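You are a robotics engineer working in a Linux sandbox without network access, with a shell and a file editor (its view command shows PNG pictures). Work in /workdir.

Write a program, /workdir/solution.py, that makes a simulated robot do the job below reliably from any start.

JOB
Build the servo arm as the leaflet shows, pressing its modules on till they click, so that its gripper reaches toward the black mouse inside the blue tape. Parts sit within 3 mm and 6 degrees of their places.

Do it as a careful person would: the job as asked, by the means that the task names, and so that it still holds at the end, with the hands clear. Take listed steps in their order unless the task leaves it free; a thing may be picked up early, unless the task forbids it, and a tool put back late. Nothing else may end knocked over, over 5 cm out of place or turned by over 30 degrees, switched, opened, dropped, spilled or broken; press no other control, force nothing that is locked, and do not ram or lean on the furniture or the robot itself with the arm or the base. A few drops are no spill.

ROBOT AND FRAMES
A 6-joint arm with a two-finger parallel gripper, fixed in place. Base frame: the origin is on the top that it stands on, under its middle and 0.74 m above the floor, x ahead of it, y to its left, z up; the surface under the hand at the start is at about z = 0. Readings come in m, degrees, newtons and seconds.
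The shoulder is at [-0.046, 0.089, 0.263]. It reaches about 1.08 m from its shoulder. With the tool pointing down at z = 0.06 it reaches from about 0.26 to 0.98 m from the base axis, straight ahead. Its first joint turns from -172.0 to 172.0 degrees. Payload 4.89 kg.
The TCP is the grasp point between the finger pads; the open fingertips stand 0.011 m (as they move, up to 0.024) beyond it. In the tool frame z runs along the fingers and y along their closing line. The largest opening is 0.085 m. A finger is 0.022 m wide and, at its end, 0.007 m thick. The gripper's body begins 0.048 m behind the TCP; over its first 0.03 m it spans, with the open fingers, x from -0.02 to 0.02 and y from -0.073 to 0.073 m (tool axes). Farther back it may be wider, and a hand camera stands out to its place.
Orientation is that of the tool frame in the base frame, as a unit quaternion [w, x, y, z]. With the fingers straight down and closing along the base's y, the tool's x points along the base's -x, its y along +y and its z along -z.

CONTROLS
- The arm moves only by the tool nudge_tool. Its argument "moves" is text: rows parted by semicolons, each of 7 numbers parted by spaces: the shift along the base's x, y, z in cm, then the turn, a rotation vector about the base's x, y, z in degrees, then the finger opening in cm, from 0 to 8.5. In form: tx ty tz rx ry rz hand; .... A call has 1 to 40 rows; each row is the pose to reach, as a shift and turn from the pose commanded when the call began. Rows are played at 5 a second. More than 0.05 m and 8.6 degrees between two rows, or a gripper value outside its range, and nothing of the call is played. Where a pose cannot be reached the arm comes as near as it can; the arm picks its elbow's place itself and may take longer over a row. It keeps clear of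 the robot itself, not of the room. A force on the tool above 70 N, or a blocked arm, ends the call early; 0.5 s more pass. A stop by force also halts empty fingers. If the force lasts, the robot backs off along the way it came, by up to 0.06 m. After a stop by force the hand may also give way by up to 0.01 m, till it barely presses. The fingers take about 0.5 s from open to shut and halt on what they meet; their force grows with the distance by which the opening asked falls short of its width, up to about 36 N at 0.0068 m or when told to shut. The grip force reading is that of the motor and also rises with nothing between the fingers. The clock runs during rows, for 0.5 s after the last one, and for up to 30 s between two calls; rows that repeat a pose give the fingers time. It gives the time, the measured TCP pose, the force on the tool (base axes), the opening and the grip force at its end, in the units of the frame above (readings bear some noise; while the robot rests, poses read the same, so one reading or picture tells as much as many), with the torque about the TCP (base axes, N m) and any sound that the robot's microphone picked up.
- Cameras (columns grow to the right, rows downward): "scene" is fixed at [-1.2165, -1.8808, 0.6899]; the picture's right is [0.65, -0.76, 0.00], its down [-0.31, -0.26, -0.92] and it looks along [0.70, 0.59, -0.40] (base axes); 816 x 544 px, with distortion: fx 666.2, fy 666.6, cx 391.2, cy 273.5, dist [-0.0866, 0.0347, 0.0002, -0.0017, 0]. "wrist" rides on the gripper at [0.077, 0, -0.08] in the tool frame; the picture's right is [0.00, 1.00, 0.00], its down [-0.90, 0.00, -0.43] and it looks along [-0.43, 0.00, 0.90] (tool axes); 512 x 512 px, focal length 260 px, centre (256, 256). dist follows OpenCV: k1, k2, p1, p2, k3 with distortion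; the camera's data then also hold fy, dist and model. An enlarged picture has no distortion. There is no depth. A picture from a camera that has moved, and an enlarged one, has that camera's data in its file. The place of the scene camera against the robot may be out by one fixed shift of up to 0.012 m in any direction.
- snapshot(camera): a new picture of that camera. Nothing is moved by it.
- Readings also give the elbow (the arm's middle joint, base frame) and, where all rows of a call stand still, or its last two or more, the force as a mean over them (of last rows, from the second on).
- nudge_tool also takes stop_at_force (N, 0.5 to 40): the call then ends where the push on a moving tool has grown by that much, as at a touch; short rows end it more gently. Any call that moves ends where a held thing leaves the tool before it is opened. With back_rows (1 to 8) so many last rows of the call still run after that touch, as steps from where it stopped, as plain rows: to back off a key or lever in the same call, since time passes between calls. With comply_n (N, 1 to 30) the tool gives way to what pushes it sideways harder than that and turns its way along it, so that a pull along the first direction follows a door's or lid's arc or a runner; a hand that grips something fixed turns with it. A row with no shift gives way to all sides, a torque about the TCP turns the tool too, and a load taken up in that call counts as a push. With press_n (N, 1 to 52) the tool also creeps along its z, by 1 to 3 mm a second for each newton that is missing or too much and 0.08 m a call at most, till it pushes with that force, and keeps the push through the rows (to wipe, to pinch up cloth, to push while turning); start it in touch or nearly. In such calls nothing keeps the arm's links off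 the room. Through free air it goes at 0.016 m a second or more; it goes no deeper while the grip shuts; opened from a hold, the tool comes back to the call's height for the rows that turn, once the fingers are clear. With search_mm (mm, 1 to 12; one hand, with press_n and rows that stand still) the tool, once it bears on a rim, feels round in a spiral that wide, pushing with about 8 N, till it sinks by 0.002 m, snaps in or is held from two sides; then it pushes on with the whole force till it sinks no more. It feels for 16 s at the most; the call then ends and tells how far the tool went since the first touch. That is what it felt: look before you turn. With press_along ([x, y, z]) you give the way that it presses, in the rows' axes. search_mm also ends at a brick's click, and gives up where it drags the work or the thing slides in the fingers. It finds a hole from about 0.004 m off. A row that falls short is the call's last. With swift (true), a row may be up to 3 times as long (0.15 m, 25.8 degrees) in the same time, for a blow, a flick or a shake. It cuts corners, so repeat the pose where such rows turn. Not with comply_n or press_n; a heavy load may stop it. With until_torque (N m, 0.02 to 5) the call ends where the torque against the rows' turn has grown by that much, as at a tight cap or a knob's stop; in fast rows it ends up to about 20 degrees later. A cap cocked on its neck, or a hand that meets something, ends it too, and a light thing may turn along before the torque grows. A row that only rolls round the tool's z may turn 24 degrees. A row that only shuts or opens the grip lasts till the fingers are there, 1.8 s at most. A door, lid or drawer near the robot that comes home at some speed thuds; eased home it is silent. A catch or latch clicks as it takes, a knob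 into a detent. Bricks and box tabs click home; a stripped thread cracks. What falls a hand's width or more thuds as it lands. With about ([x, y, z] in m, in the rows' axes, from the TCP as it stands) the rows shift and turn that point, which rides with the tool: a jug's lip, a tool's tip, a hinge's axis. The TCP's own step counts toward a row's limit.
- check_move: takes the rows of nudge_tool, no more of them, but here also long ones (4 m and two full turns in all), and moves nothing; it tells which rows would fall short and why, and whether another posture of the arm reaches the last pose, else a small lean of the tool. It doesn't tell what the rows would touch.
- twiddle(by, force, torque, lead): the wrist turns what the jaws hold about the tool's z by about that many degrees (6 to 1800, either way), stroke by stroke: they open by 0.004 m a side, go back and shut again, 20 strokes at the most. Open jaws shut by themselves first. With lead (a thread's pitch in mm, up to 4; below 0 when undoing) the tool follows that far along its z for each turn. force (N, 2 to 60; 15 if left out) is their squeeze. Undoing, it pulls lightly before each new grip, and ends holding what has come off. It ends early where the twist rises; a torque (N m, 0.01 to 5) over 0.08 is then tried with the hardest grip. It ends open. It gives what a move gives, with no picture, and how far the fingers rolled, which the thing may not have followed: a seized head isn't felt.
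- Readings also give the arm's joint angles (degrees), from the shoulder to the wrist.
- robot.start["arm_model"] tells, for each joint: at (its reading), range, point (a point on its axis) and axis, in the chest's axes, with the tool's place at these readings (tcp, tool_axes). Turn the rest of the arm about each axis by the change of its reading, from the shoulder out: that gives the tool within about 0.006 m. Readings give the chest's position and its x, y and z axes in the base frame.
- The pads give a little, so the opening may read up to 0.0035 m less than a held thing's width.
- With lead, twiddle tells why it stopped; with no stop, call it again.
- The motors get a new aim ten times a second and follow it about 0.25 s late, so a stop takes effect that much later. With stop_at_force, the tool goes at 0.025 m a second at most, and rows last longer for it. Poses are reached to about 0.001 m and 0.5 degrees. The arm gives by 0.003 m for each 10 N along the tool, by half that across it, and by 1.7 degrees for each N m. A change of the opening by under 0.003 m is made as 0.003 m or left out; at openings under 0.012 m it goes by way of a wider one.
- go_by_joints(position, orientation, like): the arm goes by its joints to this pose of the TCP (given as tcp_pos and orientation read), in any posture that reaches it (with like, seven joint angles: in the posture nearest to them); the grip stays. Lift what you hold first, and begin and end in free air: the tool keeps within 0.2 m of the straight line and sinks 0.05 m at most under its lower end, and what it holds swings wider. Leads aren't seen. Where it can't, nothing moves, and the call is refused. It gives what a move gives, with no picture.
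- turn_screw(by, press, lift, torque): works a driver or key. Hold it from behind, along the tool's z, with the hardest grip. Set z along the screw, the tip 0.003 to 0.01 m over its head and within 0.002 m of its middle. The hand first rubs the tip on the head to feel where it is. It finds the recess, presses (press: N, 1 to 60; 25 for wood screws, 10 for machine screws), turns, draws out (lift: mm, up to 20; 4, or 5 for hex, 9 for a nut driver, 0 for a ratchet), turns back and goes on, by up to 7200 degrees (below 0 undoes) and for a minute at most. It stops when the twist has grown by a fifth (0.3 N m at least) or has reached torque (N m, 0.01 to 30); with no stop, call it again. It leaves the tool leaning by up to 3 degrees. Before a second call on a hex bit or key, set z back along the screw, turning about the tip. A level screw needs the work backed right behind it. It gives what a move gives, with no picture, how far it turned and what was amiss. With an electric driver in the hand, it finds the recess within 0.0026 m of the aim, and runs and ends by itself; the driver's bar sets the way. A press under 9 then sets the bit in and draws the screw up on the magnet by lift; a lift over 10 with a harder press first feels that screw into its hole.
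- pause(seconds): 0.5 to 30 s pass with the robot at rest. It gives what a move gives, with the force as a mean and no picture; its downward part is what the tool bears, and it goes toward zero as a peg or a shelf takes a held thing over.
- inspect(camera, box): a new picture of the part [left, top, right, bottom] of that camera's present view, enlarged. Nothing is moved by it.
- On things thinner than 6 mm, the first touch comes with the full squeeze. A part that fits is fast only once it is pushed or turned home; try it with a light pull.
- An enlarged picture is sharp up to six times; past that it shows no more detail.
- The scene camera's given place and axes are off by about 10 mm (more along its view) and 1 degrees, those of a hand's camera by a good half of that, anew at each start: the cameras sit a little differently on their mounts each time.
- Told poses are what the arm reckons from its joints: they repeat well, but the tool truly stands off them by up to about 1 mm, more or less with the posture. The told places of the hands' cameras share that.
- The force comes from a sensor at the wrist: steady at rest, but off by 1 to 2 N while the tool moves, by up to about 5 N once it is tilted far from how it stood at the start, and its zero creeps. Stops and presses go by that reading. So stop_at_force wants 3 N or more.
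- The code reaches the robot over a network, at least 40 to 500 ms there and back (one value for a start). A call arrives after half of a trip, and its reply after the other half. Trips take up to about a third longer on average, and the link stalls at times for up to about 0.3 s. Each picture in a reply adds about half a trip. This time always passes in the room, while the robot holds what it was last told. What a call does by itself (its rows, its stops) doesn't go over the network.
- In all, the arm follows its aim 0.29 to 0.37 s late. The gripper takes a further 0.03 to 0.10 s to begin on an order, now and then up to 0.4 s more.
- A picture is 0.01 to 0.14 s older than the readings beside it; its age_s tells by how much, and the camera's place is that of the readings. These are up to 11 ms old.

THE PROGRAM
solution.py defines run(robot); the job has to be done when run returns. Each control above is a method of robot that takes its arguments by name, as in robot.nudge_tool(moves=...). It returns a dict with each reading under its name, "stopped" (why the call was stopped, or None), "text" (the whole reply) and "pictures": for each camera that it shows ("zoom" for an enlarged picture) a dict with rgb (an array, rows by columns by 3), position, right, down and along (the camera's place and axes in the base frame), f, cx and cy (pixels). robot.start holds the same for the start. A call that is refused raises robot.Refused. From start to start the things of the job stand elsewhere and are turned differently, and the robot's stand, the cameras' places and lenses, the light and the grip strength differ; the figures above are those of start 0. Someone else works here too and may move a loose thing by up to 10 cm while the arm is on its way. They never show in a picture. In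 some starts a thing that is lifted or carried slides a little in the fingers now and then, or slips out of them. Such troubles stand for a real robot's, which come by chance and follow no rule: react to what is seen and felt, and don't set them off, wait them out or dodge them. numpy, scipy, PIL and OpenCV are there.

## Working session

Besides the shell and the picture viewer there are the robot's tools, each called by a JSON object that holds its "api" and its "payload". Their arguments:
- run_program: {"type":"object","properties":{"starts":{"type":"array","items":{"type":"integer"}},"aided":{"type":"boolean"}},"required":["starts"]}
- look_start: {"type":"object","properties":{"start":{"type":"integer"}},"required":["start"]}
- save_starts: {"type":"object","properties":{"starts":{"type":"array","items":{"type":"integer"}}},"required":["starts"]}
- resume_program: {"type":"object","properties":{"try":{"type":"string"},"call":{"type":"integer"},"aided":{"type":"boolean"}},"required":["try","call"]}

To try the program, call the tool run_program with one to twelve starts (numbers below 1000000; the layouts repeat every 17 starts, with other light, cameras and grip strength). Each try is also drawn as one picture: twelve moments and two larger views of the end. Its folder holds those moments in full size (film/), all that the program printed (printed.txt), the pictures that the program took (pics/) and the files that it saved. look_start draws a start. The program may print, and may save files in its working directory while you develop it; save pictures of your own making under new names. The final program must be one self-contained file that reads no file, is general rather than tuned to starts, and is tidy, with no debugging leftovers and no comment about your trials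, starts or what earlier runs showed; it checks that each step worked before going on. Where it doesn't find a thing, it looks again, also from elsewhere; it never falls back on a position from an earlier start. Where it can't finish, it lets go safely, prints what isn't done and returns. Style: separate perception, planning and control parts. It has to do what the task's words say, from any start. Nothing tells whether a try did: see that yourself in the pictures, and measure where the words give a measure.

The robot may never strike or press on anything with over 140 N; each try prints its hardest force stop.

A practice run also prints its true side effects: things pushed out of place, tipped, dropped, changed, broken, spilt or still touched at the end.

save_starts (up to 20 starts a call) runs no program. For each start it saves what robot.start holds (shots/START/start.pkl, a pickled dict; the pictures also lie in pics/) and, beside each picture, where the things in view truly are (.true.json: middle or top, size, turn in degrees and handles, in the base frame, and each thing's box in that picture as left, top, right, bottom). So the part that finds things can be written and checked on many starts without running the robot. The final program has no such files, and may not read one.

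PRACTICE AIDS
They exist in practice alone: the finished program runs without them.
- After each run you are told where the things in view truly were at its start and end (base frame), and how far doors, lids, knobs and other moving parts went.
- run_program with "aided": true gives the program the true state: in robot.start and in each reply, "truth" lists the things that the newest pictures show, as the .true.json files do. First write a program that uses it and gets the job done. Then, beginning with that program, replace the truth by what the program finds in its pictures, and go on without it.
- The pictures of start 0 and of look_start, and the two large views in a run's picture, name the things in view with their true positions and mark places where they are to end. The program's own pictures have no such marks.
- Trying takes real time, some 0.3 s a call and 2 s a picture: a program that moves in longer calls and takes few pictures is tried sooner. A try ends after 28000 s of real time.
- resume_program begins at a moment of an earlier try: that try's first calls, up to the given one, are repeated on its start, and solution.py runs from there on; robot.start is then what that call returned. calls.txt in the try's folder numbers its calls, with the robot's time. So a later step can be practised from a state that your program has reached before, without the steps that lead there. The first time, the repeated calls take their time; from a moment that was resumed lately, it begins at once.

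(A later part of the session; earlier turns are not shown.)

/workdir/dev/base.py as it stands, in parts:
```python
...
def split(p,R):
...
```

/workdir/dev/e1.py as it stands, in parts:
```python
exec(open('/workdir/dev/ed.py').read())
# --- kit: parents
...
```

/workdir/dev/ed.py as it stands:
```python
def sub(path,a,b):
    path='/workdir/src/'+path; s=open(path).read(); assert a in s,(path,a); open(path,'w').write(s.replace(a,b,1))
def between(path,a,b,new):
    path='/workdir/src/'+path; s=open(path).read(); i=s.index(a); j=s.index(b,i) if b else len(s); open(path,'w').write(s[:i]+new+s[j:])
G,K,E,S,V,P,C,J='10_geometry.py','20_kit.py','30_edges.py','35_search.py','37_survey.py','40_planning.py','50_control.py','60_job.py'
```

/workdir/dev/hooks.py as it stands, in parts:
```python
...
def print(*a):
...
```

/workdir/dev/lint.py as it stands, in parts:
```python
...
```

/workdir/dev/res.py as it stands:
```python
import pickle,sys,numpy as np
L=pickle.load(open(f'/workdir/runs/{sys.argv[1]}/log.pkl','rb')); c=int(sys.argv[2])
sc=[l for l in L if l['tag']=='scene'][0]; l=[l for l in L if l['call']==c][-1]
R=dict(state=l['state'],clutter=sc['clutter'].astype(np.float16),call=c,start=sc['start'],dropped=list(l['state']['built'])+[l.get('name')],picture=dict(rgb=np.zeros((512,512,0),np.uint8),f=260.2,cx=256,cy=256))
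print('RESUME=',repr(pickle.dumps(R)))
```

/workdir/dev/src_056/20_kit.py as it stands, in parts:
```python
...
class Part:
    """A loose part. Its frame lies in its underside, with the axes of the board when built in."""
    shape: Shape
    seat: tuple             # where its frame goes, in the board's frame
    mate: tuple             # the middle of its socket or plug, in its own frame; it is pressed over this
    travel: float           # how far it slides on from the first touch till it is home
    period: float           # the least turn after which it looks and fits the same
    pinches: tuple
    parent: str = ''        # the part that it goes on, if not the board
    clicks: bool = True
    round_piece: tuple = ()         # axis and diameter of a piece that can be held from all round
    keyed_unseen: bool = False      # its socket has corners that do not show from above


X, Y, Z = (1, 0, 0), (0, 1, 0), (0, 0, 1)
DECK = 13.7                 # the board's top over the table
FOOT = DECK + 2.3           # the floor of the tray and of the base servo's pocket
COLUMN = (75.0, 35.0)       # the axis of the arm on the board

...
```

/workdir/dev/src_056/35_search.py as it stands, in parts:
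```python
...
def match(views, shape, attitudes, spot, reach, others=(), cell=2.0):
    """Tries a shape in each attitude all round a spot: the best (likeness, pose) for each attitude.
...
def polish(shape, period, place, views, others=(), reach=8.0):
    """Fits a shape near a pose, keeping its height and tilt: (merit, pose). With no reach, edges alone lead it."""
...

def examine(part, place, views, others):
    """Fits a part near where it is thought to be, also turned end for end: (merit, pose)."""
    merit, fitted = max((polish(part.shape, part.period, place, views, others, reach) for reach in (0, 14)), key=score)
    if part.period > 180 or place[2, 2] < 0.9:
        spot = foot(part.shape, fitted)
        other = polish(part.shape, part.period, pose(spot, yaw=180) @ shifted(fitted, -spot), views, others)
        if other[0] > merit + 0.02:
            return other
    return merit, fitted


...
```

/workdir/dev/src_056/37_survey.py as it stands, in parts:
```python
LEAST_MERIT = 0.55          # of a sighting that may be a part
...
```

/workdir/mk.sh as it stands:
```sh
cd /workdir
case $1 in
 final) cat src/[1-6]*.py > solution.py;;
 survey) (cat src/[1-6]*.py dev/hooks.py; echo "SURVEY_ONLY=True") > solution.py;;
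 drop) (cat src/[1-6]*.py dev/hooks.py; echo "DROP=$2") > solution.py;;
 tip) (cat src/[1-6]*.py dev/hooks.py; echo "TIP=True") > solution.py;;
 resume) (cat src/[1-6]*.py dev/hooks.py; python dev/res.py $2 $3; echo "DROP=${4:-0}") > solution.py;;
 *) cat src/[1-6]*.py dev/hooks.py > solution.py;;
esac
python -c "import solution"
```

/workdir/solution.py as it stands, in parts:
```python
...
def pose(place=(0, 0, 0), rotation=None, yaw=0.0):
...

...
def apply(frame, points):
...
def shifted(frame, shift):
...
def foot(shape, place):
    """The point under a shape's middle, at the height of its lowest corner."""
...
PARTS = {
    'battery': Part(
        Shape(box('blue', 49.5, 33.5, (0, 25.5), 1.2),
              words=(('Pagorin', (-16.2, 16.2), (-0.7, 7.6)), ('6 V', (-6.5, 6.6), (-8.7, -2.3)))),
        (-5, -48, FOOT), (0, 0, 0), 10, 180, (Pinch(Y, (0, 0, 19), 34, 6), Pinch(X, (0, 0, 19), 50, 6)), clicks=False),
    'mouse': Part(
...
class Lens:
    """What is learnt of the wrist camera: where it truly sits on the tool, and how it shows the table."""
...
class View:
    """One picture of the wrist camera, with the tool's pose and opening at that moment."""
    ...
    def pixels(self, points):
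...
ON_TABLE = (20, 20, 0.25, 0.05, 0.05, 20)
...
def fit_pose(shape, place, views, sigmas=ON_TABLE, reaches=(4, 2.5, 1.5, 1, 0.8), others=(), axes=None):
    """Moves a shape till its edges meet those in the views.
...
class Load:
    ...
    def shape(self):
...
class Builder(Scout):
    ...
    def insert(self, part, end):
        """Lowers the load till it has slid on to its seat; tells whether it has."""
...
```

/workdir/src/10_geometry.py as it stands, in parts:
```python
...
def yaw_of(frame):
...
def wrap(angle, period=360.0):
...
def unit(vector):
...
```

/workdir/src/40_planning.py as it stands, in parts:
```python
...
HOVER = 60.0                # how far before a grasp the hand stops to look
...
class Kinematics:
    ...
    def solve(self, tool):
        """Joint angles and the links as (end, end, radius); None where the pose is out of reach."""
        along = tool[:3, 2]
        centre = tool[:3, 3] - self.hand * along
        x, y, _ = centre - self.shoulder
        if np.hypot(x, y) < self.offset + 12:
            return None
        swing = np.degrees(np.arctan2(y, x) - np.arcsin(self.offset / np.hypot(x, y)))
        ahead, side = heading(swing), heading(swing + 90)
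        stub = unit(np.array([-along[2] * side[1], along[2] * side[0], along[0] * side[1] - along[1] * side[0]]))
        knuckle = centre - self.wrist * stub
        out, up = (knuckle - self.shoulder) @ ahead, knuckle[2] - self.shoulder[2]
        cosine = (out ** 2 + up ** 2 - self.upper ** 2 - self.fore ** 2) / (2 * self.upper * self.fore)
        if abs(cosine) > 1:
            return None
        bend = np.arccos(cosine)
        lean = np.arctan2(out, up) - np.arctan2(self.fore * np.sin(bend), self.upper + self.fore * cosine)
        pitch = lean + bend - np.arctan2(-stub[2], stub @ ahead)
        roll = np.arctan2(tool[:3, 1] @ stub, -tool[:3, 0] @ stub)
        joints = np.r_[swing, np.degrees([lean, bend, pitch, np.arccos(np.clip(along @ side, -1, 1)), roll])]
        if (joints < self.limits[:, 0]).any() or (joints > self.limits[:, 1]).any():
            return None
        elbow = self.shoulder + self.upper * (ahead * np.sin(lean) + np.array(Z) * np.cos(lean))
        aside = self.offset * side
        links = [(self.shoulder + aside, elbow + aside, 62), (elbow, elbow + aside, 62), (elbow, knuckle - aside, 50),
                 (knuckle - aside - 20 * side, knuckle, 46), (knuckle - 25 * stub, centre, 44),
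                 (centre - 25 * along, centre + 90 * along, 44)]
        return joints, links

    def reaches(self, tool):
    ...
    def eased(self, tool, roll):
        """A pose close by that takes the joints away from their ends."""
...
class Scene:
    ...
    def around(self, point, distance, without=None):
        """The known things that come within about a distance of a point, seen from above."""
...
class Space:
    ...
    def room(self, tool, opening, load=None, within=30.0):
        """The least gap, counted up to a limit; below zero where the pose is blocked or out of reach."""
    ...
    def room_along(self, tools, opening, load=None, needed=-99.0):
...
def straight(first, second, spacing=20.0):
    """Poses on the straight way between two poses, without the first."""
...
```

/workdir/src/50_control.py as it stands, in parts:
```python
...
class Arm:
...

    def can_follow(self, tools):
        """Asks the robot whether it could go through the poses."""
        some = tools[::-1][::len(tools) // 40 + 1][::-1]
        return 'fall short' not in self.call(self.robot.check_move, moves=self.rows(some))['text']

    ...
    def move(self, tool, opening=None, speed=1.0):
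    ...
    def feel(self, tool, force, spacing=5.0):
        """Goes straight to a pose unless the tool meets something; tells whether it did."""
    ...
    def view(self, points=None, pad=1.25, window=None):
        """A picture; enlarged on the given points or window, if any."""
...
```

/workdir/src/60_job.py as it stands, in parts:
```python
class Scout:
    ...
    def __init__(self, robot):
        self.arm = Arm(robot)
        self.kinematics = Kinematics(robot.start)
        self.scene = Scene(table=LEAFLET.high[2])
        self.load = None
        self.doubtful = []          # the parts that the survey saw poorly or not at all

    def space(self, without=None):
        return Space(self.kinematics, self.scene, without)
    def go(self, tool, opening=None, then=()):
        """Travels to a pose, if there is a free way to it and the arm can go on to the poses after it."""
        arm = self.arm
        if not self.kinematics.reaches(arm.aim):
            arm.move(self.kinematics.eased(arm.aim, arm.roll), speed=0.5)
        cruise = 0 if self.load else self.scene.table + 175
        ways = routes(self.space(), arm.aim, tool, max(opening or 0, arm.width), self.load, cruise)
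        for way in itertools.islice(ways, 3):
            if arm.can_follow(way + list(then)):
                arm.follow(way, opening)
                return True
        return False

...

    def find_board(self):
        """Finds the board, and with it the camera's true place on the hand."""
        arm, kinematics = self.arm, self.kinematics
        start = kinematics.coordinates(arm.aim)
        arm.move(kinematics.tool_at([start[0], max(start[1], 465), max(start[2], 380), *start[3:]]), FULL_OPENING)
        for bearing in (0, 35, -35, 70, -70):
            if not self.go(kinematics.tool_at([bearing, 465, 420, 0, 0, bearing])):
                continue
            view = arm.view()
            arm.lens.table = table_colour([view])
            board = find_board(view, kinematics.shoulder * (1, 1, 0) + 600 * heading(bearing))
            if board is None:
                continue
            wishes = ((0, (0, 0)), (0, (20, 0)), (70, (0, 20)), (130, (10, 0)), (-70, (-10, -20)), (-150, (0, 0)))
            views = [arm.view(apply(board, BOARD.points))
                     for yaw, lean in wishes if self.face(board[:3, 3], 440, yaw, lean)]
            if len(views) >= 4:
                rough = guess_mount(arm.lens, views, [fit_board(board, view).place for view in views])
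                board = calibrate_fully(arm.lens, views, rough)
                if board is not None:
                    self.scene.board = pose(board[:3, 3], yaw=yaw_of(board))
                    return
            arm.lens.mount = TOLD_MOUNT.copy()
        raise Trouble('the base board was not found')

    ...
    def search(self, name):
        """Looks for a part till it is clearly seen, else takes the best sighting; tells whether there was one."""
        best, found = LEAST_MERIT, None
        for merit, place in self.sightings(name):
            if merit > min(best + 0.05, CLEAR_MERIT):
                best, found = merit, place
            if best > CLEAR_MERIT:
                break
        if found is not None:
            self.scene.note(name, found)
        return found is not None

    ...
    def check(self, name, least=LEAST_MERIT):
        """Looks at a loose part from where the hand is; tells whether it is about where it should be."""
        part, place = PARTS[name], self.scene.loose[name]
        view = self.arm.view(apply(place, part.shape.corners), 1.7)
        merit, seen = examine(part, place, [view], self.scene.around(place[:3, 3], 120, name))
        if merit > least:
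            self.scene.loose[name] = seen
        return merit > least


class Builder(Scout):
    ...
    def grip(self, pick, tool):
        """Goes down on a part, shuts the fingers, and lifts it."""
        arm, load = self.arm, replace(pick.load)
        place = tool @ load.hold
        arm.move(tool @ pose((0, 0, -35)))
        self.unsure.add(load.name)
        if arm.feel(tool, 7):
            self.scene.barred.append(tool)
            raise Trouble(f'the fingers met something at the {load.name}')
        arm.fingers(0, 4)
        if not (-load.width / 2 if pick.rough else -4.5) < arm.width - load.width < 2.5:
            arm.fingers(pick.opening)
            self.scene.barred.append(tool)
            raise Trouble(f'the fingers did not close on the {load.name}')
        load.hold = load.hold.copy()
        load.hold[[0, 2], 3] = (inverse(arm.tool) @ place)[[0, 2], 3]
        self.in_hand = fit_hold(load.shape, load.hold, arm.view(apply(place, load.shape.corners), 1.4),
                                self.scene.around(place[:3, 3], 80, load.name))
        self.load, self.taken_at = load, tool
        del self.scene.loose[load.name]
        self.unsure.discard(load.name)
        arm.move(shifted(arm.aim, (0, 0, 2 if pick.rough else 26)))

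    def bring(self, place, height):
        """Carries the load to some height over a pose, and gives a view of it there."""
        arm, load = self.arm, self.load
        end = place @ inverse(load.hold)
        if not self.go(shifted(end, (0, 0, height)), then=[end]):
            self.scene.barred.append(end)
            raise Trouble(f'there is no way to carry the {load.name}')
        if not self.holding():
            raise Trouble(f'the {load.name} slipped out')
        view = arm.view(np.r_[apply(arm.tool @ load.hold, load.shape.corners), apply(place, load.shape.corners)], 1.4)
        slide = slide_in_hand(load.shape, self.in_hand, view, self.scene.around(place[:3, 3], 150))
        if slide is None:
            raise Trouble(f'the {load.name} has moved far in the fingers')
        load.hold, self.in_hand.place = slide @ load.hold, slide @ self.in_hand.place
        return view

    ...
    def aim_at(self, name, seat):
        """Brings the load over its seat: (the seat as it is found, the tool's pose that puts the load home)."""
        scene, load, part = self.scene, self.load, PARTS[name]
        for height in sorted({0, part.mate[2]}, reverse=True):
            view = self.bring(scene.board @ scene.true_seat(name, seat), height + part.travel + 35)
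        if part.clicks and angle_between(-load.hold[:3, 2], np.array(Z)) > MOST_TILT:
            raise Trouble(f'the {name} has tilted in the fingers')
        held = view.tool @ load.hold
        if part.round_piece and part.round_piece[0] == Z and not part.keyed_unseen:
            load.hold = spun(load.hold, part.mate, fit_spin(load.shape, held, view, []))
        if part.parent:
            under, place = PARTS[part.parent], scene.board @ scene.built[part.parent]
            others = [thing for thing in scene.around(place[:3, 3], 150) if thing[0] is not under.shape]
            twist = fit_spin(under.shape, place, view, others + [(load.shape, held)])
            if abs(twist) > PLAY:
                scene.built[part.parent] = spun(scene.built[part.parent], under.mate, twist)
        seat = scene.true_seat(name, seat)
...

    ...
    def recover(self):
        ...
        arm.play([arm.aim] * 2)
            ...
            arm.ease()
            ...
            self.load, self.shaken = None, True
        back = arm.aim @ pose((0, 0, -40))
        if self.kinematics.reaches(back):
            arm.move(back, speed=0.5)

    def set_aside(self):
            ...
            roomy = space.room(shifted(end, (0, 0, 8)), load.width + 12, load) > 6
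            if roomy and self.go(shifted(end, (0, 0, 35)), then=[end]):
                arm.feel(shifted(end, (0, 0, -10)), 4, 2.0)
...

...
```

```bash
cd /workdir; cat > dev/flip.py <<'E'
import pickle, numpy as np, sys
sys.path.insert(0,'/workdir')
np.set_printoptions(precision=2,suppress=True,linewidth=200)
from solution import *
def load(run):
    return pickle.load(open(f'/workdir/runs/{run}/log.pkl','rb'))
def view_of(l):
    lens=Lens(); lens.mount=l['state']['mount']; lens.table=l['state']['colour']
    rgb=cv2.imdecode(l['jpg'],1)
    return View(dict(rgb=rgb,f=l['f'],cx=l['c'][0],cy=l['c'][1]),l['tool'],l['w'],lens)
if __name__=='__main__':
  ims=[]
  for run,name,calls,ref in (('062_start14','controller',(378,381,384),381),('062_start5','turntable',(549,552,555),552)):
    L=load(run); part=PARTS[name]
    true=[l for l in L if l['call']==ref and 'jpg' in l][0]['state']['loose'][name]
    for c in calls:
        l=[l for l in L if l['call']==c and 'jpg' in l][0]; v=view_of(l)
        spot=foot(part.shape,true); fl=pose(spot,yaw=180)@shifted(true,-spot)
        im=cv2.imdecode(l['jpg'],1).copy()
        for P,col in ((true,(0,255,0)),(fl,(255,0,0))):
            m,Q=max((polish(part.shape,part.period,P,[v],(),r) for r in (0,14)),key=score)
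            f=fit_pose(part.shape,Q,[v],ON_TABLE,(1,0.8),()); s=foot(part.shape,Q)
            print(name,c,col,'%.2f'%m,'support',f.support,'alike %.2f'%match([v],part.shape,[shifted(Q,-s)],s,0,(),1.5)[0][0])
            for so in part.shape.solids:
                for a,b in so.edges:
                    p=v.pixels(apply(Q,np.array([a,b]))).astype(int); cv2.line(im,tuple(p[0]),tuple(p[1]),col,1)
        ims.append(cv2.resize(im,(460,460)))
  cv2.imwrite('/workdir/dev/o.png',np.vstack([np.hstack(ims[:3]),np.hstack(ims[3:])])[...,::-1])
E
python dev/flip.py; grep -n "^def study" -A32 src/35_search.py;  grep -n "^def match" -A50 src/35_search.py
```

```text
controller 378 (0, 255, 0) 0.95 support [0.94] alike 0.95
controller 378 (255, 0, 0) 0.53 support [0.51] alike 0.55
controller 381 (0, 255, 0) 0.71 support [0.81] alike 0.67
controller 381 (255, 0, 0) 0.79 support [0.79] alike 0.79
controller 384 (0, 255, 0) 0.90 support [0.94] alike 0.88
controller 384 (255, 0, 0) 0.60 support [0.49] alike 0.67
turntable 549 (0, 255, 0) 0.97 support [1.] alike 0.95
turntable 549 (255, 0, 0) 0.78 support [0.67] alike 0.85
turntable 552 (0, 255, 0) 0.84 support [0.79] alike 0.87
turntable 552 (255, 0, 0) 0.92 support [0.99] alike 0.87
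turntable 555 (0, 255, 0) 0.84 support [0.8] alike 0.87
turntable 555 (255, 0, 0) 0.73 support [0.61] alike 0.88
126:def match(views, shape, attitudes, spot, reach, others=(), cell=2.0):
127-    """Tries a shape in each attitude all round a spot: the best (likeness, pose) for each attitude.
128-
129-    The likeness compares what the shape would change in the known scene with what is seen to differ from it.
130-    """
131-    plane = pose(np.add(spot, (0, 0, 10)))
132-    places = [shifted(attitude, spot) for attitude in attitudes]
133-    corners = np.concatenate([apply(place, shape.corners) for place in places])
134-    steps = int(reach / cell)
135-    sums = np.zeros((2, len(places), 2 * steps + 1, 2 * steps + 1), np.float32)
136-    for view in views:
137-        eye = view.frame[:3, 3]
138-        extent = Grid(plane, cell, (1, 1)).cells(corners, eye).clip(-150, 150)
139-        low, high = np.floor(extent.min(0)) - 4, np.ceil(extent.max(0)) + 5
140-        small = Grid(plane @ pose((*low * cell, 0)), cell, tuple((high - low).astype(int)))
141-        large = Grid(small.frame @ pose((-steps * cell, -steps * cell, 0)), cell,
142-                     tuple(fft.next_fast_len(int(side) + 2 * steps, real=True) for side in small.size))
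143-        seen, valid = features_on(large, view)
144-        behind, seen = backdrop(seen, others, large, eye) if others else (0 * seen[:3], seen)
145-        behind, seen = behind * valid, seen * valid
146-        image = fft.rfft2(np.array([*seen, -(seen[:3] * behind).sum(0), (behind ** 2).sum(0), (seen ** 2).sum(0),
147-                                    0.3 + 0.7 * valid, *(-2 * behind)]))[:, None]
148-        for first in range(0, len(places), 24):
149-            wanted, weight, cover = templates(shape, places[first:first + 24], small, eye)
150-            pattern = fft.rfft2(np.array([*(wanted * weight), cover, weight, (wanted ** 2).sum(0) * weight]),
151-                                valid.shape).conj()
152-            shared = (image[:6] * pattern[:6]).sum(0)
153-            total = (image[6:9] * pattern[5:]).sum(0) + (image[9:] * pattern[:3]).sum(0)
154-            sums[:, first:first + 24] += fft.irfft2([shared, total], valid.shape)[..., :2 * steps + 1, :2 * steps + 1]
155-    found = []
156-    for scores, place in zip(2 * sums[0] / np.maximum(sums[1], 1), places):
157-        row, column = np.unravel_index(scores.argmax(), scores.shape)
158-        found.append((float(scores[row, column]), shifted(place, ((column - steps) * cell, (row - steps) * cell, 0))))
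159-    return found
160-
161-
162-def all_yaws(rest, period=360.0, step=15.0):
163-    return [pose(yaw=yaw) @ rest for yaw in np.arange(0, period, step)]
164-
165-
166-def read_words(shape, period, place, views):
167-    """Turns a standing shape so that its words read best: (how well they do, pose)."""
168-    grid = Grid.about(pose((0, 0, shape.high[2])), shape.high[:2] - 1, 0.4)
169-    sheet = np.zeros(grid.size[::-1], np.float32)
170-    for text, xs, ys in shape.words:
171-        ink = np.zeros((120, 60 * len(text)), np.uint8)
172-        cv2.putText(ink, text, (10, 80), cv2.FONT_HERSHEY_SIMPLEX, 2, 255, 7)
173-        left, top, width, height = cv2.boundingRect(ink)
174-        (x0, y0), (x1, y1) = np.round(grid.cells(np.c_[xs, ys, (0, 0)])).astype(int)
175-        sheet[y0:y1, x0:x1] = cv2.resize(ink[top:top + height, left:left + width][::-1], (x1 - x0, y1 - y0),
176-                                         interpolation=cv2.INTER_AREA)
```

View /workdir/dev/o.png

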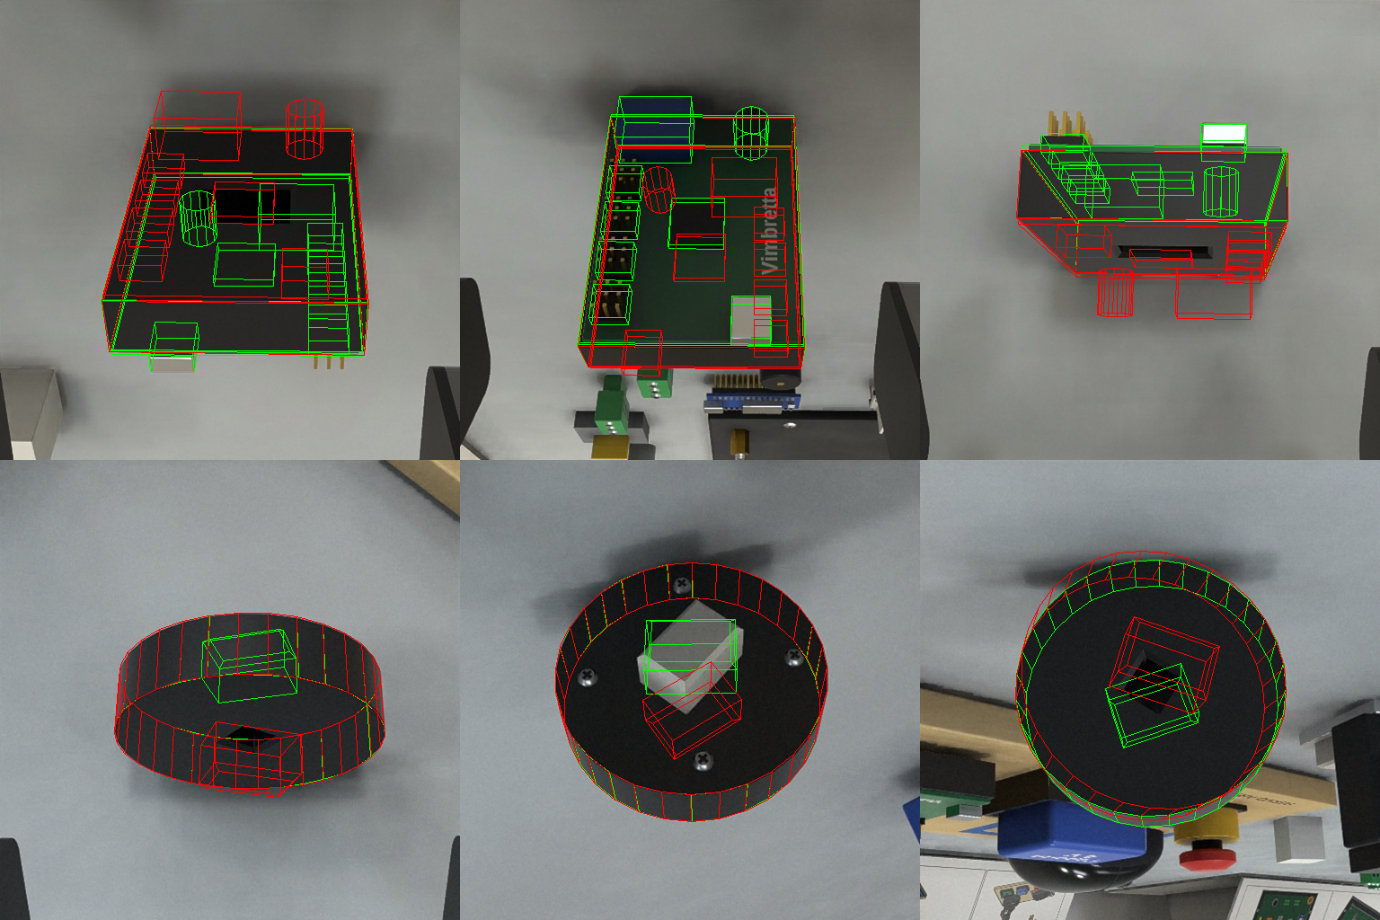

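```bash
cd /workdir; for r in 062_start5 062_start9; do awk '/TIPPED turntable/{p=1} /TIP shoulder/{p=0} p' runs/$r/log.txt | grep -v "stop_at_force\|press_n\|{} " | cut -c1-190 | tail -17; echo; done; grep -n "study" src/*.py; sed -n '/^def seek/,$p' src/37_survey.py; grep -n "MERIT =" src/*.py
```

```text
[643 1199s]    study turntable 0.86 [745.  84.  28.] tilt 90 up [-0.09 -1.   -0.  ] 4 views TRUE [738.  92.  28.] tilt 90 (10.8s)
[643 1199s] advance turntable
[643 1199s]    plan_remedy turntable w 56 lean 31/60 tip 0 room 9.0 from [745.  84.  28.] tilt 90 up [-0.09 -1.   -0.  ] to [735.  89.  12.] tilt 0 up [0. 0. 1.] (1.1s)
[646 1215s]    examine turntable 0.96 [ 8.77 -8.43  0.35] [  -0.      0.   -179.68] (0.4s)
[646 1215s]    plan_remedy turntable w 56 lean 38/41 tip 12 room 9.0 from [737.  92.  28.] tilt 90 up [-0.09 -1.   -0.  ] to [736.  87.  12.] tilt 0 up [-0.  0.  1.] (1.1s)
[649 1221s]    examine turntable 0.80 [ 0.26  0.16 -0.06] [-0.   -0.   -0.02] (0.4s)
[654 1229s] put_down
[660 1240s] search turntable
[669 1250s]    far_apart turntable 0.94 [736.  89.  12.] tilt 0 up [0. 0. 1.] TRUE [735.  90.  12.] tilt 0 (0.0s)
[669 1250s] advance turntable
[669 1250s]    plan_remedy turntable w 56 lean 0/0 tip 0 room 9.0 from [736.  89.  12.] tilt 0 up [0. 0. 1.] to [735.  89.  12.] tilt 0 up [0. 0. 1.] (0.7s)
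[673 1264s]    examine turntable 0.95 [-0.43  0.09  0.19] [-0.    0.    0.23] (0.3s)
[678 1271s] put_down
[685 1280s]    examine turntable 0.95 [ 0.64 -0.21 -0.21] [ 0.   -0.01 -0.42] (0.3s)
[685 1280s] advance turntable
[688 1290s]    examine turntable 0.97 [ 0.3   0.26 -0.15] [-0.   -0.   -0.69] (0.3s)
[696 1301s]    fit_mate [0.84] [-0.06  0.33  0.09] [ 0.   -0.   -0.03] (0.5s)

[521 936s]    plan_remedy turntable w 56 lean 33/60 tip 0 room 9.0 from [ 696. -570.   27.] tilt 90 up [ 0.88  0.47 -0.  ] to [ 696. -569.   11.] tilt 0 up [0. 0. 1.] (0.7s)
[524 945s]    examine turntable 0.90 [9.9  5.47 0.27] [  0.     0.   179.88] (0.4s)
[524 945s]    plan_remedy turntable w 56 lean 38/53 tip 0 room 9.0 from [ 686. -576.   28.] tilt 90 up [ 0.88  0.47 -0.  ] to [ 696. -569.   11.] tilt 0 up [0. 0. 1.] (0.8s)
[527 954s]    examine turntable 0.94 [-9.96 -5.32 -0.26] [   0.     0.  -179.9] (0.5s)
[527 954s] PRINT Trying again: the turntable could not be approached.
[527 954s] recover
[529 958s] search turntable
[538 967s]    far_apart turntable 0.41 [ 689. -575.   25.] tilt 180 up [ 0.  0. -1.] TRUE [ 695. -571.   28.] tilt 90 (0.0s)
[550 979s]    study turntable 0.98 [ 696. -571.   27.] tilt 90 up [-0.4  -0.92  0.01] 4 views TRUE [ 695. -571.   28.] tilt 90 (8.1s)
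[550 979s] advance turntable
[550 979s]    plan_remedy turntable w 56 lean 38/52 tip 0 room 9.0 from [ 696. -571.   27.] tilt 90 up [-0.4  -0.92  0.01] to [ 696. -569.   11.] tilt 0 up [0. 0. 1.] (1.3s)
[553 996s]    examine turntable 0.94 [-1.4  -0.79  1.13] [-0.    0.   -0.38] (0.4s)
[558 1004s] put_down
[565 1016s]    examine turntable 0.97 [-0.61 -0.12 -0.17] [ 0.    0.   -0.42] (0.2s)
[565 1016s] advance turntable
[568 1021s]    examine turntable 0.97 [-0.44 -0.42  0.05] [ 0.    0.   -0.98] (0.2s)
[576 1031s]    fit_mate [0.9] [-0.27  0.19  0.29] [-0.01 -0.   -0.07] (0.5s)

src/37_survey.py:196:def study(part, guess, views, levels, others):
src/60_job.py:140:        return study(part, guess, views, scene.levels(spot), scene.around(spot, 150, name))
def seek(part, views, floors, others):
    """Where a part may lie on some floors, given as (middle, reach): some (merit, pose)."""
    shape, polished = part.shape, []
    guesses = [guess for middle, reach in floors
               for guess in match(views, shape, resting_attitudes(part), middle, reach, others, 2.5)]
    for place in best_guesses(guesses, part.period, 40, 0.15):
        spot = foot(shape, place)
        crowd = sum(np.linalg.norm(foot(shape, other) - spot) < 30 for _, other in polished)
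        if crowd < 5 and len(polished) < 12 and not overlaps(shape, place, others, 10.0):
            polished.append(polish(shape, part.period, place, best_views(views, spot, 4), others))
    return polished


def fit_anyhow(part, guess, views, others):
    """Fits a part whose middle lies about as guessed, but which may be turned in any way: (merit, pose)."""
    shape, period, middle = part.shape, part.period, apply(guess, part.shape.middle)

    def tried(places, reach):
        spot = middle - (0, 0, 10)
        return match(views, shape, [shifted(place, -spot) for place in places], spot, reach, others, 2.5)

    def about_middle(place, step):
        centre = pose(apply(place, shape.middle))
        return centre @ step @ inverse(centre) @ place

    lays = [laid(shape, up)[:3, :3] for up in unlike(directions(200), period, 24)]
    turned = [turn((0, 0, yaw)) @ lay for lay in lays for yaw in range(0, 360, 20)]
    guesses = tried([guess] + [pose(middle - axes @ shape.middle, axes) for axes in turned], 20)
    for angle, rise in ((14, 8), (7, 4)):
        steps = [small_pose((0, 0, z * rise, *np.multiply(way, angle)))
                 for *way, z in itertools.product((-1, 0, 1), repeat=4)]
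        leading = best_guesses(guesses, period, 6, -1)
        guesses = tried([about_middle(place, step) for place in leading for step in steps], 8)
    fits = [fit_pose(shape, place, views, ANYHOW, (4, 3, 2.5, 2, 1.5, 1, 0.8), others)
            for place in best_guesses(guesses, period, 6, -1)]
    return max((judge(shape, period, found, views, others) for found in fits), key=score)


def study(part, guess, views, levels, others):
    """Fits a part that lies about as guessed, resting on one of some levels or else anyhow: (merit, pose)."""
    shape, period, middle = part.shape, part.period, apply(guess, part.shape.middle)
    guesses = [found for level in levels
               for found in match(views, shape, resting_attitudes(part), np.r_[middle[:2], level], 30, others)]
    leading = best_guesses(guesses, period, 6, -1)
    best = max((polish(shape, period, place, views, others) for place in leading), key=score)
    for rise, enough in ((0, 0.85), (15, 0.68), (-15, 0.62), (30, 0.62)):
        if best[0] > enough:
            break
        merit, place = fit_anyhow(part, shifted(guess, (0, 0, rise)), views, others)
        shift = np.linalg.norm(apply(place, shape.middle) - apply(best[1], shape.middle))
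        if merit > best[0] + 0.03 and (shift > 1.5 or angle_between(place[2, :3], best[1][2, :3]) > 4):
            best = merit, place
    return best


def overlaps(shape, place, things, depth=2.0):
    """Whether a shape reaches into one of some things by more than a depth."""
    own, middle = apply(place, surface(shape)), apply(place, shape.middle)
    return any(other.gap(apply(inverse(there), own)).min() < -depth for other, there in things
               if np.linalg.norm(apply(there, other.middle) - middle) < other.radius + shape.radius - depth)


def print_pattern(view):
    """For each pixel: how much lighter or darker it is than those round it, and whether it is free of the hand."""
    grey = np.log(view.smooth.mean(2) + 10)
    pattern = np.tanh(5 * (blurred(grey, view.focal / 220) - blurred(grey, view.focal / 50)))
    return np.dstack([pattern * view.free_of_hand, view.free_of_hand])


def find_leaflets(views, board):
    """Finds the sloping sheets behind the board: the planes on which their print looks alike from all views."""
    low, ridge = LEAFLET.low[1], LEAFLET.points[LEAFLET.points[:, 2].argmax()]
    slope = np.degrees(np.arctan2(ridge[2], ridge[1] - low))
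    prints = [print_pattern(view) for view in views]
    cell, width = 5.0, int((LEAFLET.high[0] - LEAFLET.low[0]) / 5.0)
    tries = []
    for yaw, foot in itertools.product(np.arange(-8, 9, 2), np.arange(120, 380, 5)):
        base = board @ pose((0, foot, 0), yaw=yaw)
        grid = Grid(base @ pose((-1000, 0, 0), turn((slope, 0, 0))), cell, (340, 36))
        flat = np.array([grid.gather(view, image) for view, image in zip(views, prints)])
        count = flat[..., 1].sum(0)
        agreed = (flat[..., 0].sum(0) ** 2 - (flat[..., 0] ** 2).sum(0)) / (count * (count - 1) + 4)
        evidence = (np.sqrt(np.maximum(agreed.mean(0), 0)) - 0.19) * ramp(count.mean(0), 1, 6)
        profile = np.convolve(evidence, np.ones(width) / width, 'same')
        for column in np.flatnonzero(profile == ndimage.maximum_filter(profile, width)):
            tries.append((profile[column], base @ pose((column * cell - 1000, -low, 0))))
    found = []
    for merit, place in sorted(tries, key=score, reverse=True):
        if merit > 0.025 and all(abs((inverse(other) @ place)[0, 3]) > 0.9 * width * cell for other in found):
            near = sorted(views, key=lambda view: np.linalg.norm((view.frame - place)[:2, 3]))[:12]
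            sigmas = (0.01, 4, 0.2, 0.05, 0.05, 1.5)
            place = fit_pose(LEAFLET, place, near, sigmas, (8, 5, 3), axes=place[:3, :3]).place
            slid = [place @ pose((shift, 0, 0)) for shift in np.arange(-30, 31, 2.0)]
            merits = [np.nanmean([support(view, LEAFLET, there) for view in near] + [0]) for there in slid]
            found.append(slid[np.argmax(merits)])
    return found
src/37_survey.py:3:LEAST_MERIT = 0.55          # of a sighting that may be a part
src/37_survey.py:4:CLEAR_MERIT = 0.66          # of a sighting from close by that leaves no doubt
src/37_survey.py:5:SURE_MERIT = 0.72           # of one from afar that needs no second look
```

```bash
cd /workdir; python - <<'E'
exec(open('dev/ed.py').read())
between(S,'def examine','def find_board','''def look_alikes(part, place, views, others):
    """Poses that may be mistaken for a part's: end for end, and for a disc the best of its turns about its axis."""
    spot = foot(part.shape, place)
    ends = [shifted(place, -spot)]
    if part.period > 180 or place[2, 2] < 0.9:
        ends.append(pose(yaw=180) @ ends[0])
    if not part.is_disc:
        return [shifted(end, spot) for end in ends[1:]]
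    turns = [[end @ pose(yaw=spin) for spin in np.arange(0, part.period, 10)] for end in ends]
    return [max(match(views, part.shape, attitudes, spot, 14, others), key=score)[1] for attitudes in turns]


def examine(part, place, views, others, earlier=()):
    """Fits a part near where it is thought to be: (merit, pose).

    It is taken to be turned otherwise only if the views, with any earlier ones, speak clearly for that.
    """
    fit = functools.partial(polish, part.shape, part.period, others=others)
    merit, fitted = max((fit(place, views, reach=reach) for reach in (0, 14)), key=score)
    needed = 0.02 if place[2, 2] > 0.9 else 0.1
    for rival_merit, rival in [fit(start, views) for start in look_alikes(part, fitted, views, others)]:
        gain = rival_merit - merit
        if gain > 0 and earlier:
            gain += len(earlier) * (fit(rival, earlier, reach=0)[0] - fit(fitted, earlier, reach=0)[0])
        if gain > needed:
            merit, fitted = rival_merit, rival
    return merit, fitted


''')
sub(K,'''    keyed_unseen: bool = False      # its socket has corners that do not show from above
''','''    keyed_unseen: bool = False      # its socket has corners that do not show from above

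    @property
    def is_disc(self):
        """Whether only its peg tells how it is turned about its upright axis."""
        return Z in self.round_piece and not self.keyed_unseen
''')
sub(J,"if part.round_piece and part.round_piece[0] == Z and not part.keyed_unseen:","if part.is_disc:")
sub(J,'''        self.doubtful = []          # the parts that the survey saw poorly or not at all
''','''        self.doubtful = []          # the parts that the survey saw poorly or not at all
        self.glimpses = {}          # name of a loose part: the last views that showed it as it lies
''')
sub(J,'''        view = self.arm.view(apply(place, part.shape.corners), 1.7)
        merit, seen = examine(part, place, [view], self.scene.around(place[:3, 3], 120, name))
        if merit > least:
            self.scene.loose[name] = seen
''','''        view, earlier = self.arm.view(apply(place, part.shape.corners), 1.7), self.glimpses.pop(name, [])
        merit, seen = examine(part, place, [view], self.scene.around(place[:3, 3], 120, name), earlier)
        if merit > least:
            self.scene.loose[name], self.glimpses[name] = seen, earlier[-3:] + [view]
''')
sub(J,'''        best, found = LEAST_MERIT, None
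''','''        best, found = LEAST_MERIT, None
        self.glimpses.pop(name, None)
''')
sub(J,'''        self.unsure.add(load.name)
        if arm.feel(tool, 7):''','''        self.unsure.add(load.name)
        self.glimpses.pop(load.name, None)
        if arm.feel(tool, 7):''')
# retreat
sub(C,'''    def can_follow(self, tools):
        """Asks the robot whether it could go through the poses."""
        some = tools[::-1][::len(tools) // 40 + 1][::-1]
''','''    def can_follow(self, tools, then=()):
        """Asks the robot whether it could go along a way, and then on to a few more poses."""
        some = tools[::-1][::len(tools) // 37 + 1][::-1] + list(then)
''')
sub(J,"arm.can_follow(way + list(then))","arm.can_follow(way, then)")
sub(J,'''    def bring(self, place, height):''','''    def carry(self, end, height):
        """Travels to some height over a pose of the tool, if the arm can go on to that pose and draw back from it."""
        return self.go(shifted(end, (0, 0, height)), then=[end, end @ pose((0, 0, -HOVER))])

    def bring(self, place, height):''')
sub(J,"if not self.go(shifted(end, (0, 0, height)), then=[end]):","if not self.carry(end, height):")
sub(J,"if roomy and self.go(shifted(end, (0, 0, 35)), then=[end]):","if roomy and self.carry(end, 35):")
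sub(J,'''        back = arm.aim @ pose((0, 0, -40))
        if self.kinematics.reaches(back):
            arm.move(back, speed=0.5)
''','''        self.back_off()

    def back_off(self):
        """Draws the empty hand back a little; where the arm cannot go that way, it takes another free one."""
        arm, space = self.arm, self.space()
        needed = min(space.room(arm.aim, arm.width), 5) - 1
        others = (shifted(arm.aim, (0, 0, 40)), self.kinematics.eased(arm.aim, arm.roll))
        free = [end for end in others if space.room_along(straight(arm.aim, end, 10), arm.width) > max(needed, 0)]
        for end in [arm.aim @ pose((0, 0, -40))] + free:
            if self.kinematics.reaches(end) and arm.can_follow([end]):
                return arm.move(end, speed=0.5)
''')
sub(P,'''        links = [(self.shoulder + aside, elbow + aside, 62), (elbow, elbow + aside, 62), (elbow, knuckle - aside, 50),
                 (knuckle - aside - 20 * side, knuckle, 46), (knuckle - 25 * stub, centre, 44),
                 (centre - 25 * along, centre + 90 * along, 44)]
''','''        fore_end = knuckle - aside + 14 * unit(knuckle - aside - elbow)
        links = [(self.shoulder + aside, elbow + aside, 62), (elbow, elbow + aside, 62), (elbow, fore_end, 50),
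                 (knuckle - aside - 20 * side, knuckle, 46), (knuckle - 35 * stub, centre, 44),
                 (centre - 35 * along, centre + 90 * along, 44)]
''')
E
sh mk.sh final; python dev/lint.py | grep -v "unused local"
cat > dev/flip2.py <<'E'
exec(open('/workdir/dev/flip.py').read().split("if __name__")[0])
import time
for run,name,calls,ref in (('062_start14','controller',(378,381,384,387),381),('062_start5','turntable',(549,552,555,558),552),('062_start9','turntable',(515,518,521,524,527),None)):
    L=load(run); part=PARTS[name]
    ls=[l for l in L if l['call'] in calls and 'jpg' in l]
    true=[l for l in ls if l['call']==(ref or 527)][0]['state']['loose'][name]
    spot=foot(part.shape,true); fl=pose(spot,yaw=180)@shifted(true,-spot)
    for first in (0,1,2):
      for start in (true,fl):
        P=start; earlier=[]; out=[]
        for l in ls[first:]:
            v=view_of(l); m,P=examine(part,P,[v],[],earlier); earlier=earlier[-3:]+[v]
            out.append('%s %.2f spin %.0f'%('same' if P[:3,2]@true[:3,2]>0 else 'FLIP',m,np.degrees(np.arctan2(P[2,1],P[2,0]))))
        print(name,first,'true' if start is true else 'flipped',out)
# upright turntable with a wrong yaw
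L=load('062_start9'); part=PARTS['turntable']
for c in (565,568):
    l=[l for l in L if l['call']==c and 'jpg' in l][0]; v=view_of(l); P=l['state']['loose']['turntable']
    for yaw in (0,20,45,90,135):
        t=time.time(); m0=max(polish(part.shape,180,P@pose(yaw=yaw),[v],(),r)[0] for r in (0,14)); m,Q=examine(part,P@pose(yaw=yaw),[v],[])
        print(c,yaw,'old %.2f new %.2f err %.1f'%(m0,m,wrap(yaw_of(Q)-yaw_of(P),180)))
E
time python dev/flip2.py
```

```text
unused run
2723 lines
controller 0 true ['same 0.95 spin 180', 'same 0.71 spin 180', 'same 0.90 spin 180', 'same 0.72 spin 180']
controller 0 flipped ['same 0.95 spin 180', 'same 0.71 spin 180', 'same 0.90 spin 180', 'same 0.72 spin 180']
controller 1 true ['same 0.71 spin 180', 'same 0.90 spin 180', 'same 0.72 spin 180']
controller 1 flipped ['FLIP 0.79 spin 180', 'same 0.90 spin 180', 'same 0.73 spin 180']
controller 2 true ['same 0.90 spin 180', 'same 0.71 spin 180']
controller 2 flipped ['same 0.90 spin 180', 'same 0.71 spin 180']
turntable 0 true ['same 0.97 spin -163', 'same 0.95 spin 147', 'same 0.83 spin 147', 'same 0.95 spin 147']
turntable 0 flipped ['same 0.97 spin -173', 'same 0.95 spin 147', 'same 0.83 spin 147', 'same 0.95 spin 147']
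turntable 1 true ['same 0.95 spin 147', 'same 0.83 spin 147', 'same 0.95 spin 147']
turntable 1 flipped ['FLIP 0.92 spin -163', 'FLIP 0.72 spin -163', 'same 0.95 spin 147']
turntable 2 true ['same 0.84 spin -163', 'same 0.95 spin 147']
turntable 2 flipped ['same 0.88 spin 177', 'same 0.85 spin 177']
turntable 0 true ['FLIP 0.95 spin 8', 'FLIP 0.94 spin -112', 'FLIP 0.95 spin -112', 'FLIP 0.94 spin -112', 'FLIP 0.94 spin -112']
turntable 0 flipped ['FLIP 0.95 spin 28', 'FLIP 0.94 spin -112', 'FLIP 0.95 spin -112', 'FLIP 0.94 spin -112', 'FLIP 0.94 spin -112']
turntable 1 true ['same 0.91 spin 28', 'same 0.81 spin 28', 'FLIP 0.94 spin -112', 'FLIP 0.94 spin -112']
turntable 1 flipped ['FLIP 0.94 spin -112', 'FLIP 0.95 spin -112', 'FLIP 0.94 spin -112', 'FLIP 0.94 spin -112']
turntable 2 true ['FLIP 0.95 spin 28', 'FLIP 0.84 spin 28', 'FLIP 0.94 spin 28']
turntable 2 flipped ['FLIP 0.95 spin 28', 'FLIP 0.84 spin 28', 'FLIP 0.94 spin 28']
565 0 old 0.97 new 0.97 err -0.4
565 20 old 0.97 new 0.97 err 0.1
565 45 old 0.84 new 0.97 err -0.4
565 90 old 0.83 new 0.97 err -0.4
565 135 old 0.85 new 0.97 err -0.4
568 0 old 0.97 new 0.97 err -1.0
568 20 old 0.97 new 0.97 err 0.5
568 45 old 0.83 new 0.97 err -1.0
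568 90 old 0.81 new 0.97 err -1.0
568 135 old 0.83 new 0.97 err -1.0
real	0m39.174s
user	0m32.148s
sys	0m0.617s
```

```bash
cd /workdir; ls; ls dev | head -100; wc -l src/*.py solution.py; cat mk.sh
```

```text
dev
layouts.txt
mk.sh
pics
runs
shots
sm.sh
solution.py
src
start0
aided.py
base.py
collect.py
colours.py
dry.py
e0.txt
e1.py
e1.txt
ed.py
evalstudy.py
final_027.py
final_038.py
final_047.py
final_056.py
fit0.py
flip.py
flip2.py
force.py
held.py
hooks.py
lib.py
links.py
lint.py
mkset.py
models0.py
mont.py
mont2.py
mouse.py
o.png
rel.py
rel_after.txt
rel_before.txt
replay.py
res.py
scenes.pkl
src_018
src_021
src_026
src_027
src_038
src_047
src_056
stop_at.py
stress.py
stress2.py
stress_a.txt
stress_b.txt
studies.pkl
sv
t1.py
t10.py
t11.py
t12.py
t13.py
t14.py
t15.py
t16.py
t17.py
t18.py
t19.py
t2.py
t20.py
t21.py
t22.py
t23.py
t24.py
t25.py
t26.py
t27.py
t28.py
t29.py
t2b.py
t3.py
t30.py
t31.py
t32.py
t33.py
t34.py
t35.pkl
t35.py
t36.py
t37.py
t38.py
t39.py
t4.py
t40.py
t41.py
t5.py
t6.py
t7.py
t8.py
t9.py
   294 src/10_geometry.py
   170 src/20_kit.py
   277 src/30_edges.py
   300 src/35_search.py
   253 src/37_survey.py
   718 src/40_planning.py
   149 src/50_control.py
   561 src/60_job.py
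  2722 solution.py
  5444 total
cd /workdir
case $1 in
 final) cat src/[1-6]*.py > solution.py;;
 survey) (cat src/[1-6]*.py dev/hooks.py; echo "SURVEY_ONLY=True") > solution.py;;
 drop) (cat src/[1-6]*.py dev/hooks.py; echo "DROP=$2") > solution.py;;
 tip) (cat src/[1-6]*.py dev/hooks.py; echo "TIP=True") > solution.py;;
 resume) (cat src/[1-6]*.py dev/hooks.py; python dev/res.py $2 $3; echo "DROP=${4:-0}") > solution.py;;
 *) cat src/[1-6]*.py dev/hooks.py > solution.py;;
esac
python -c "import solution"
```

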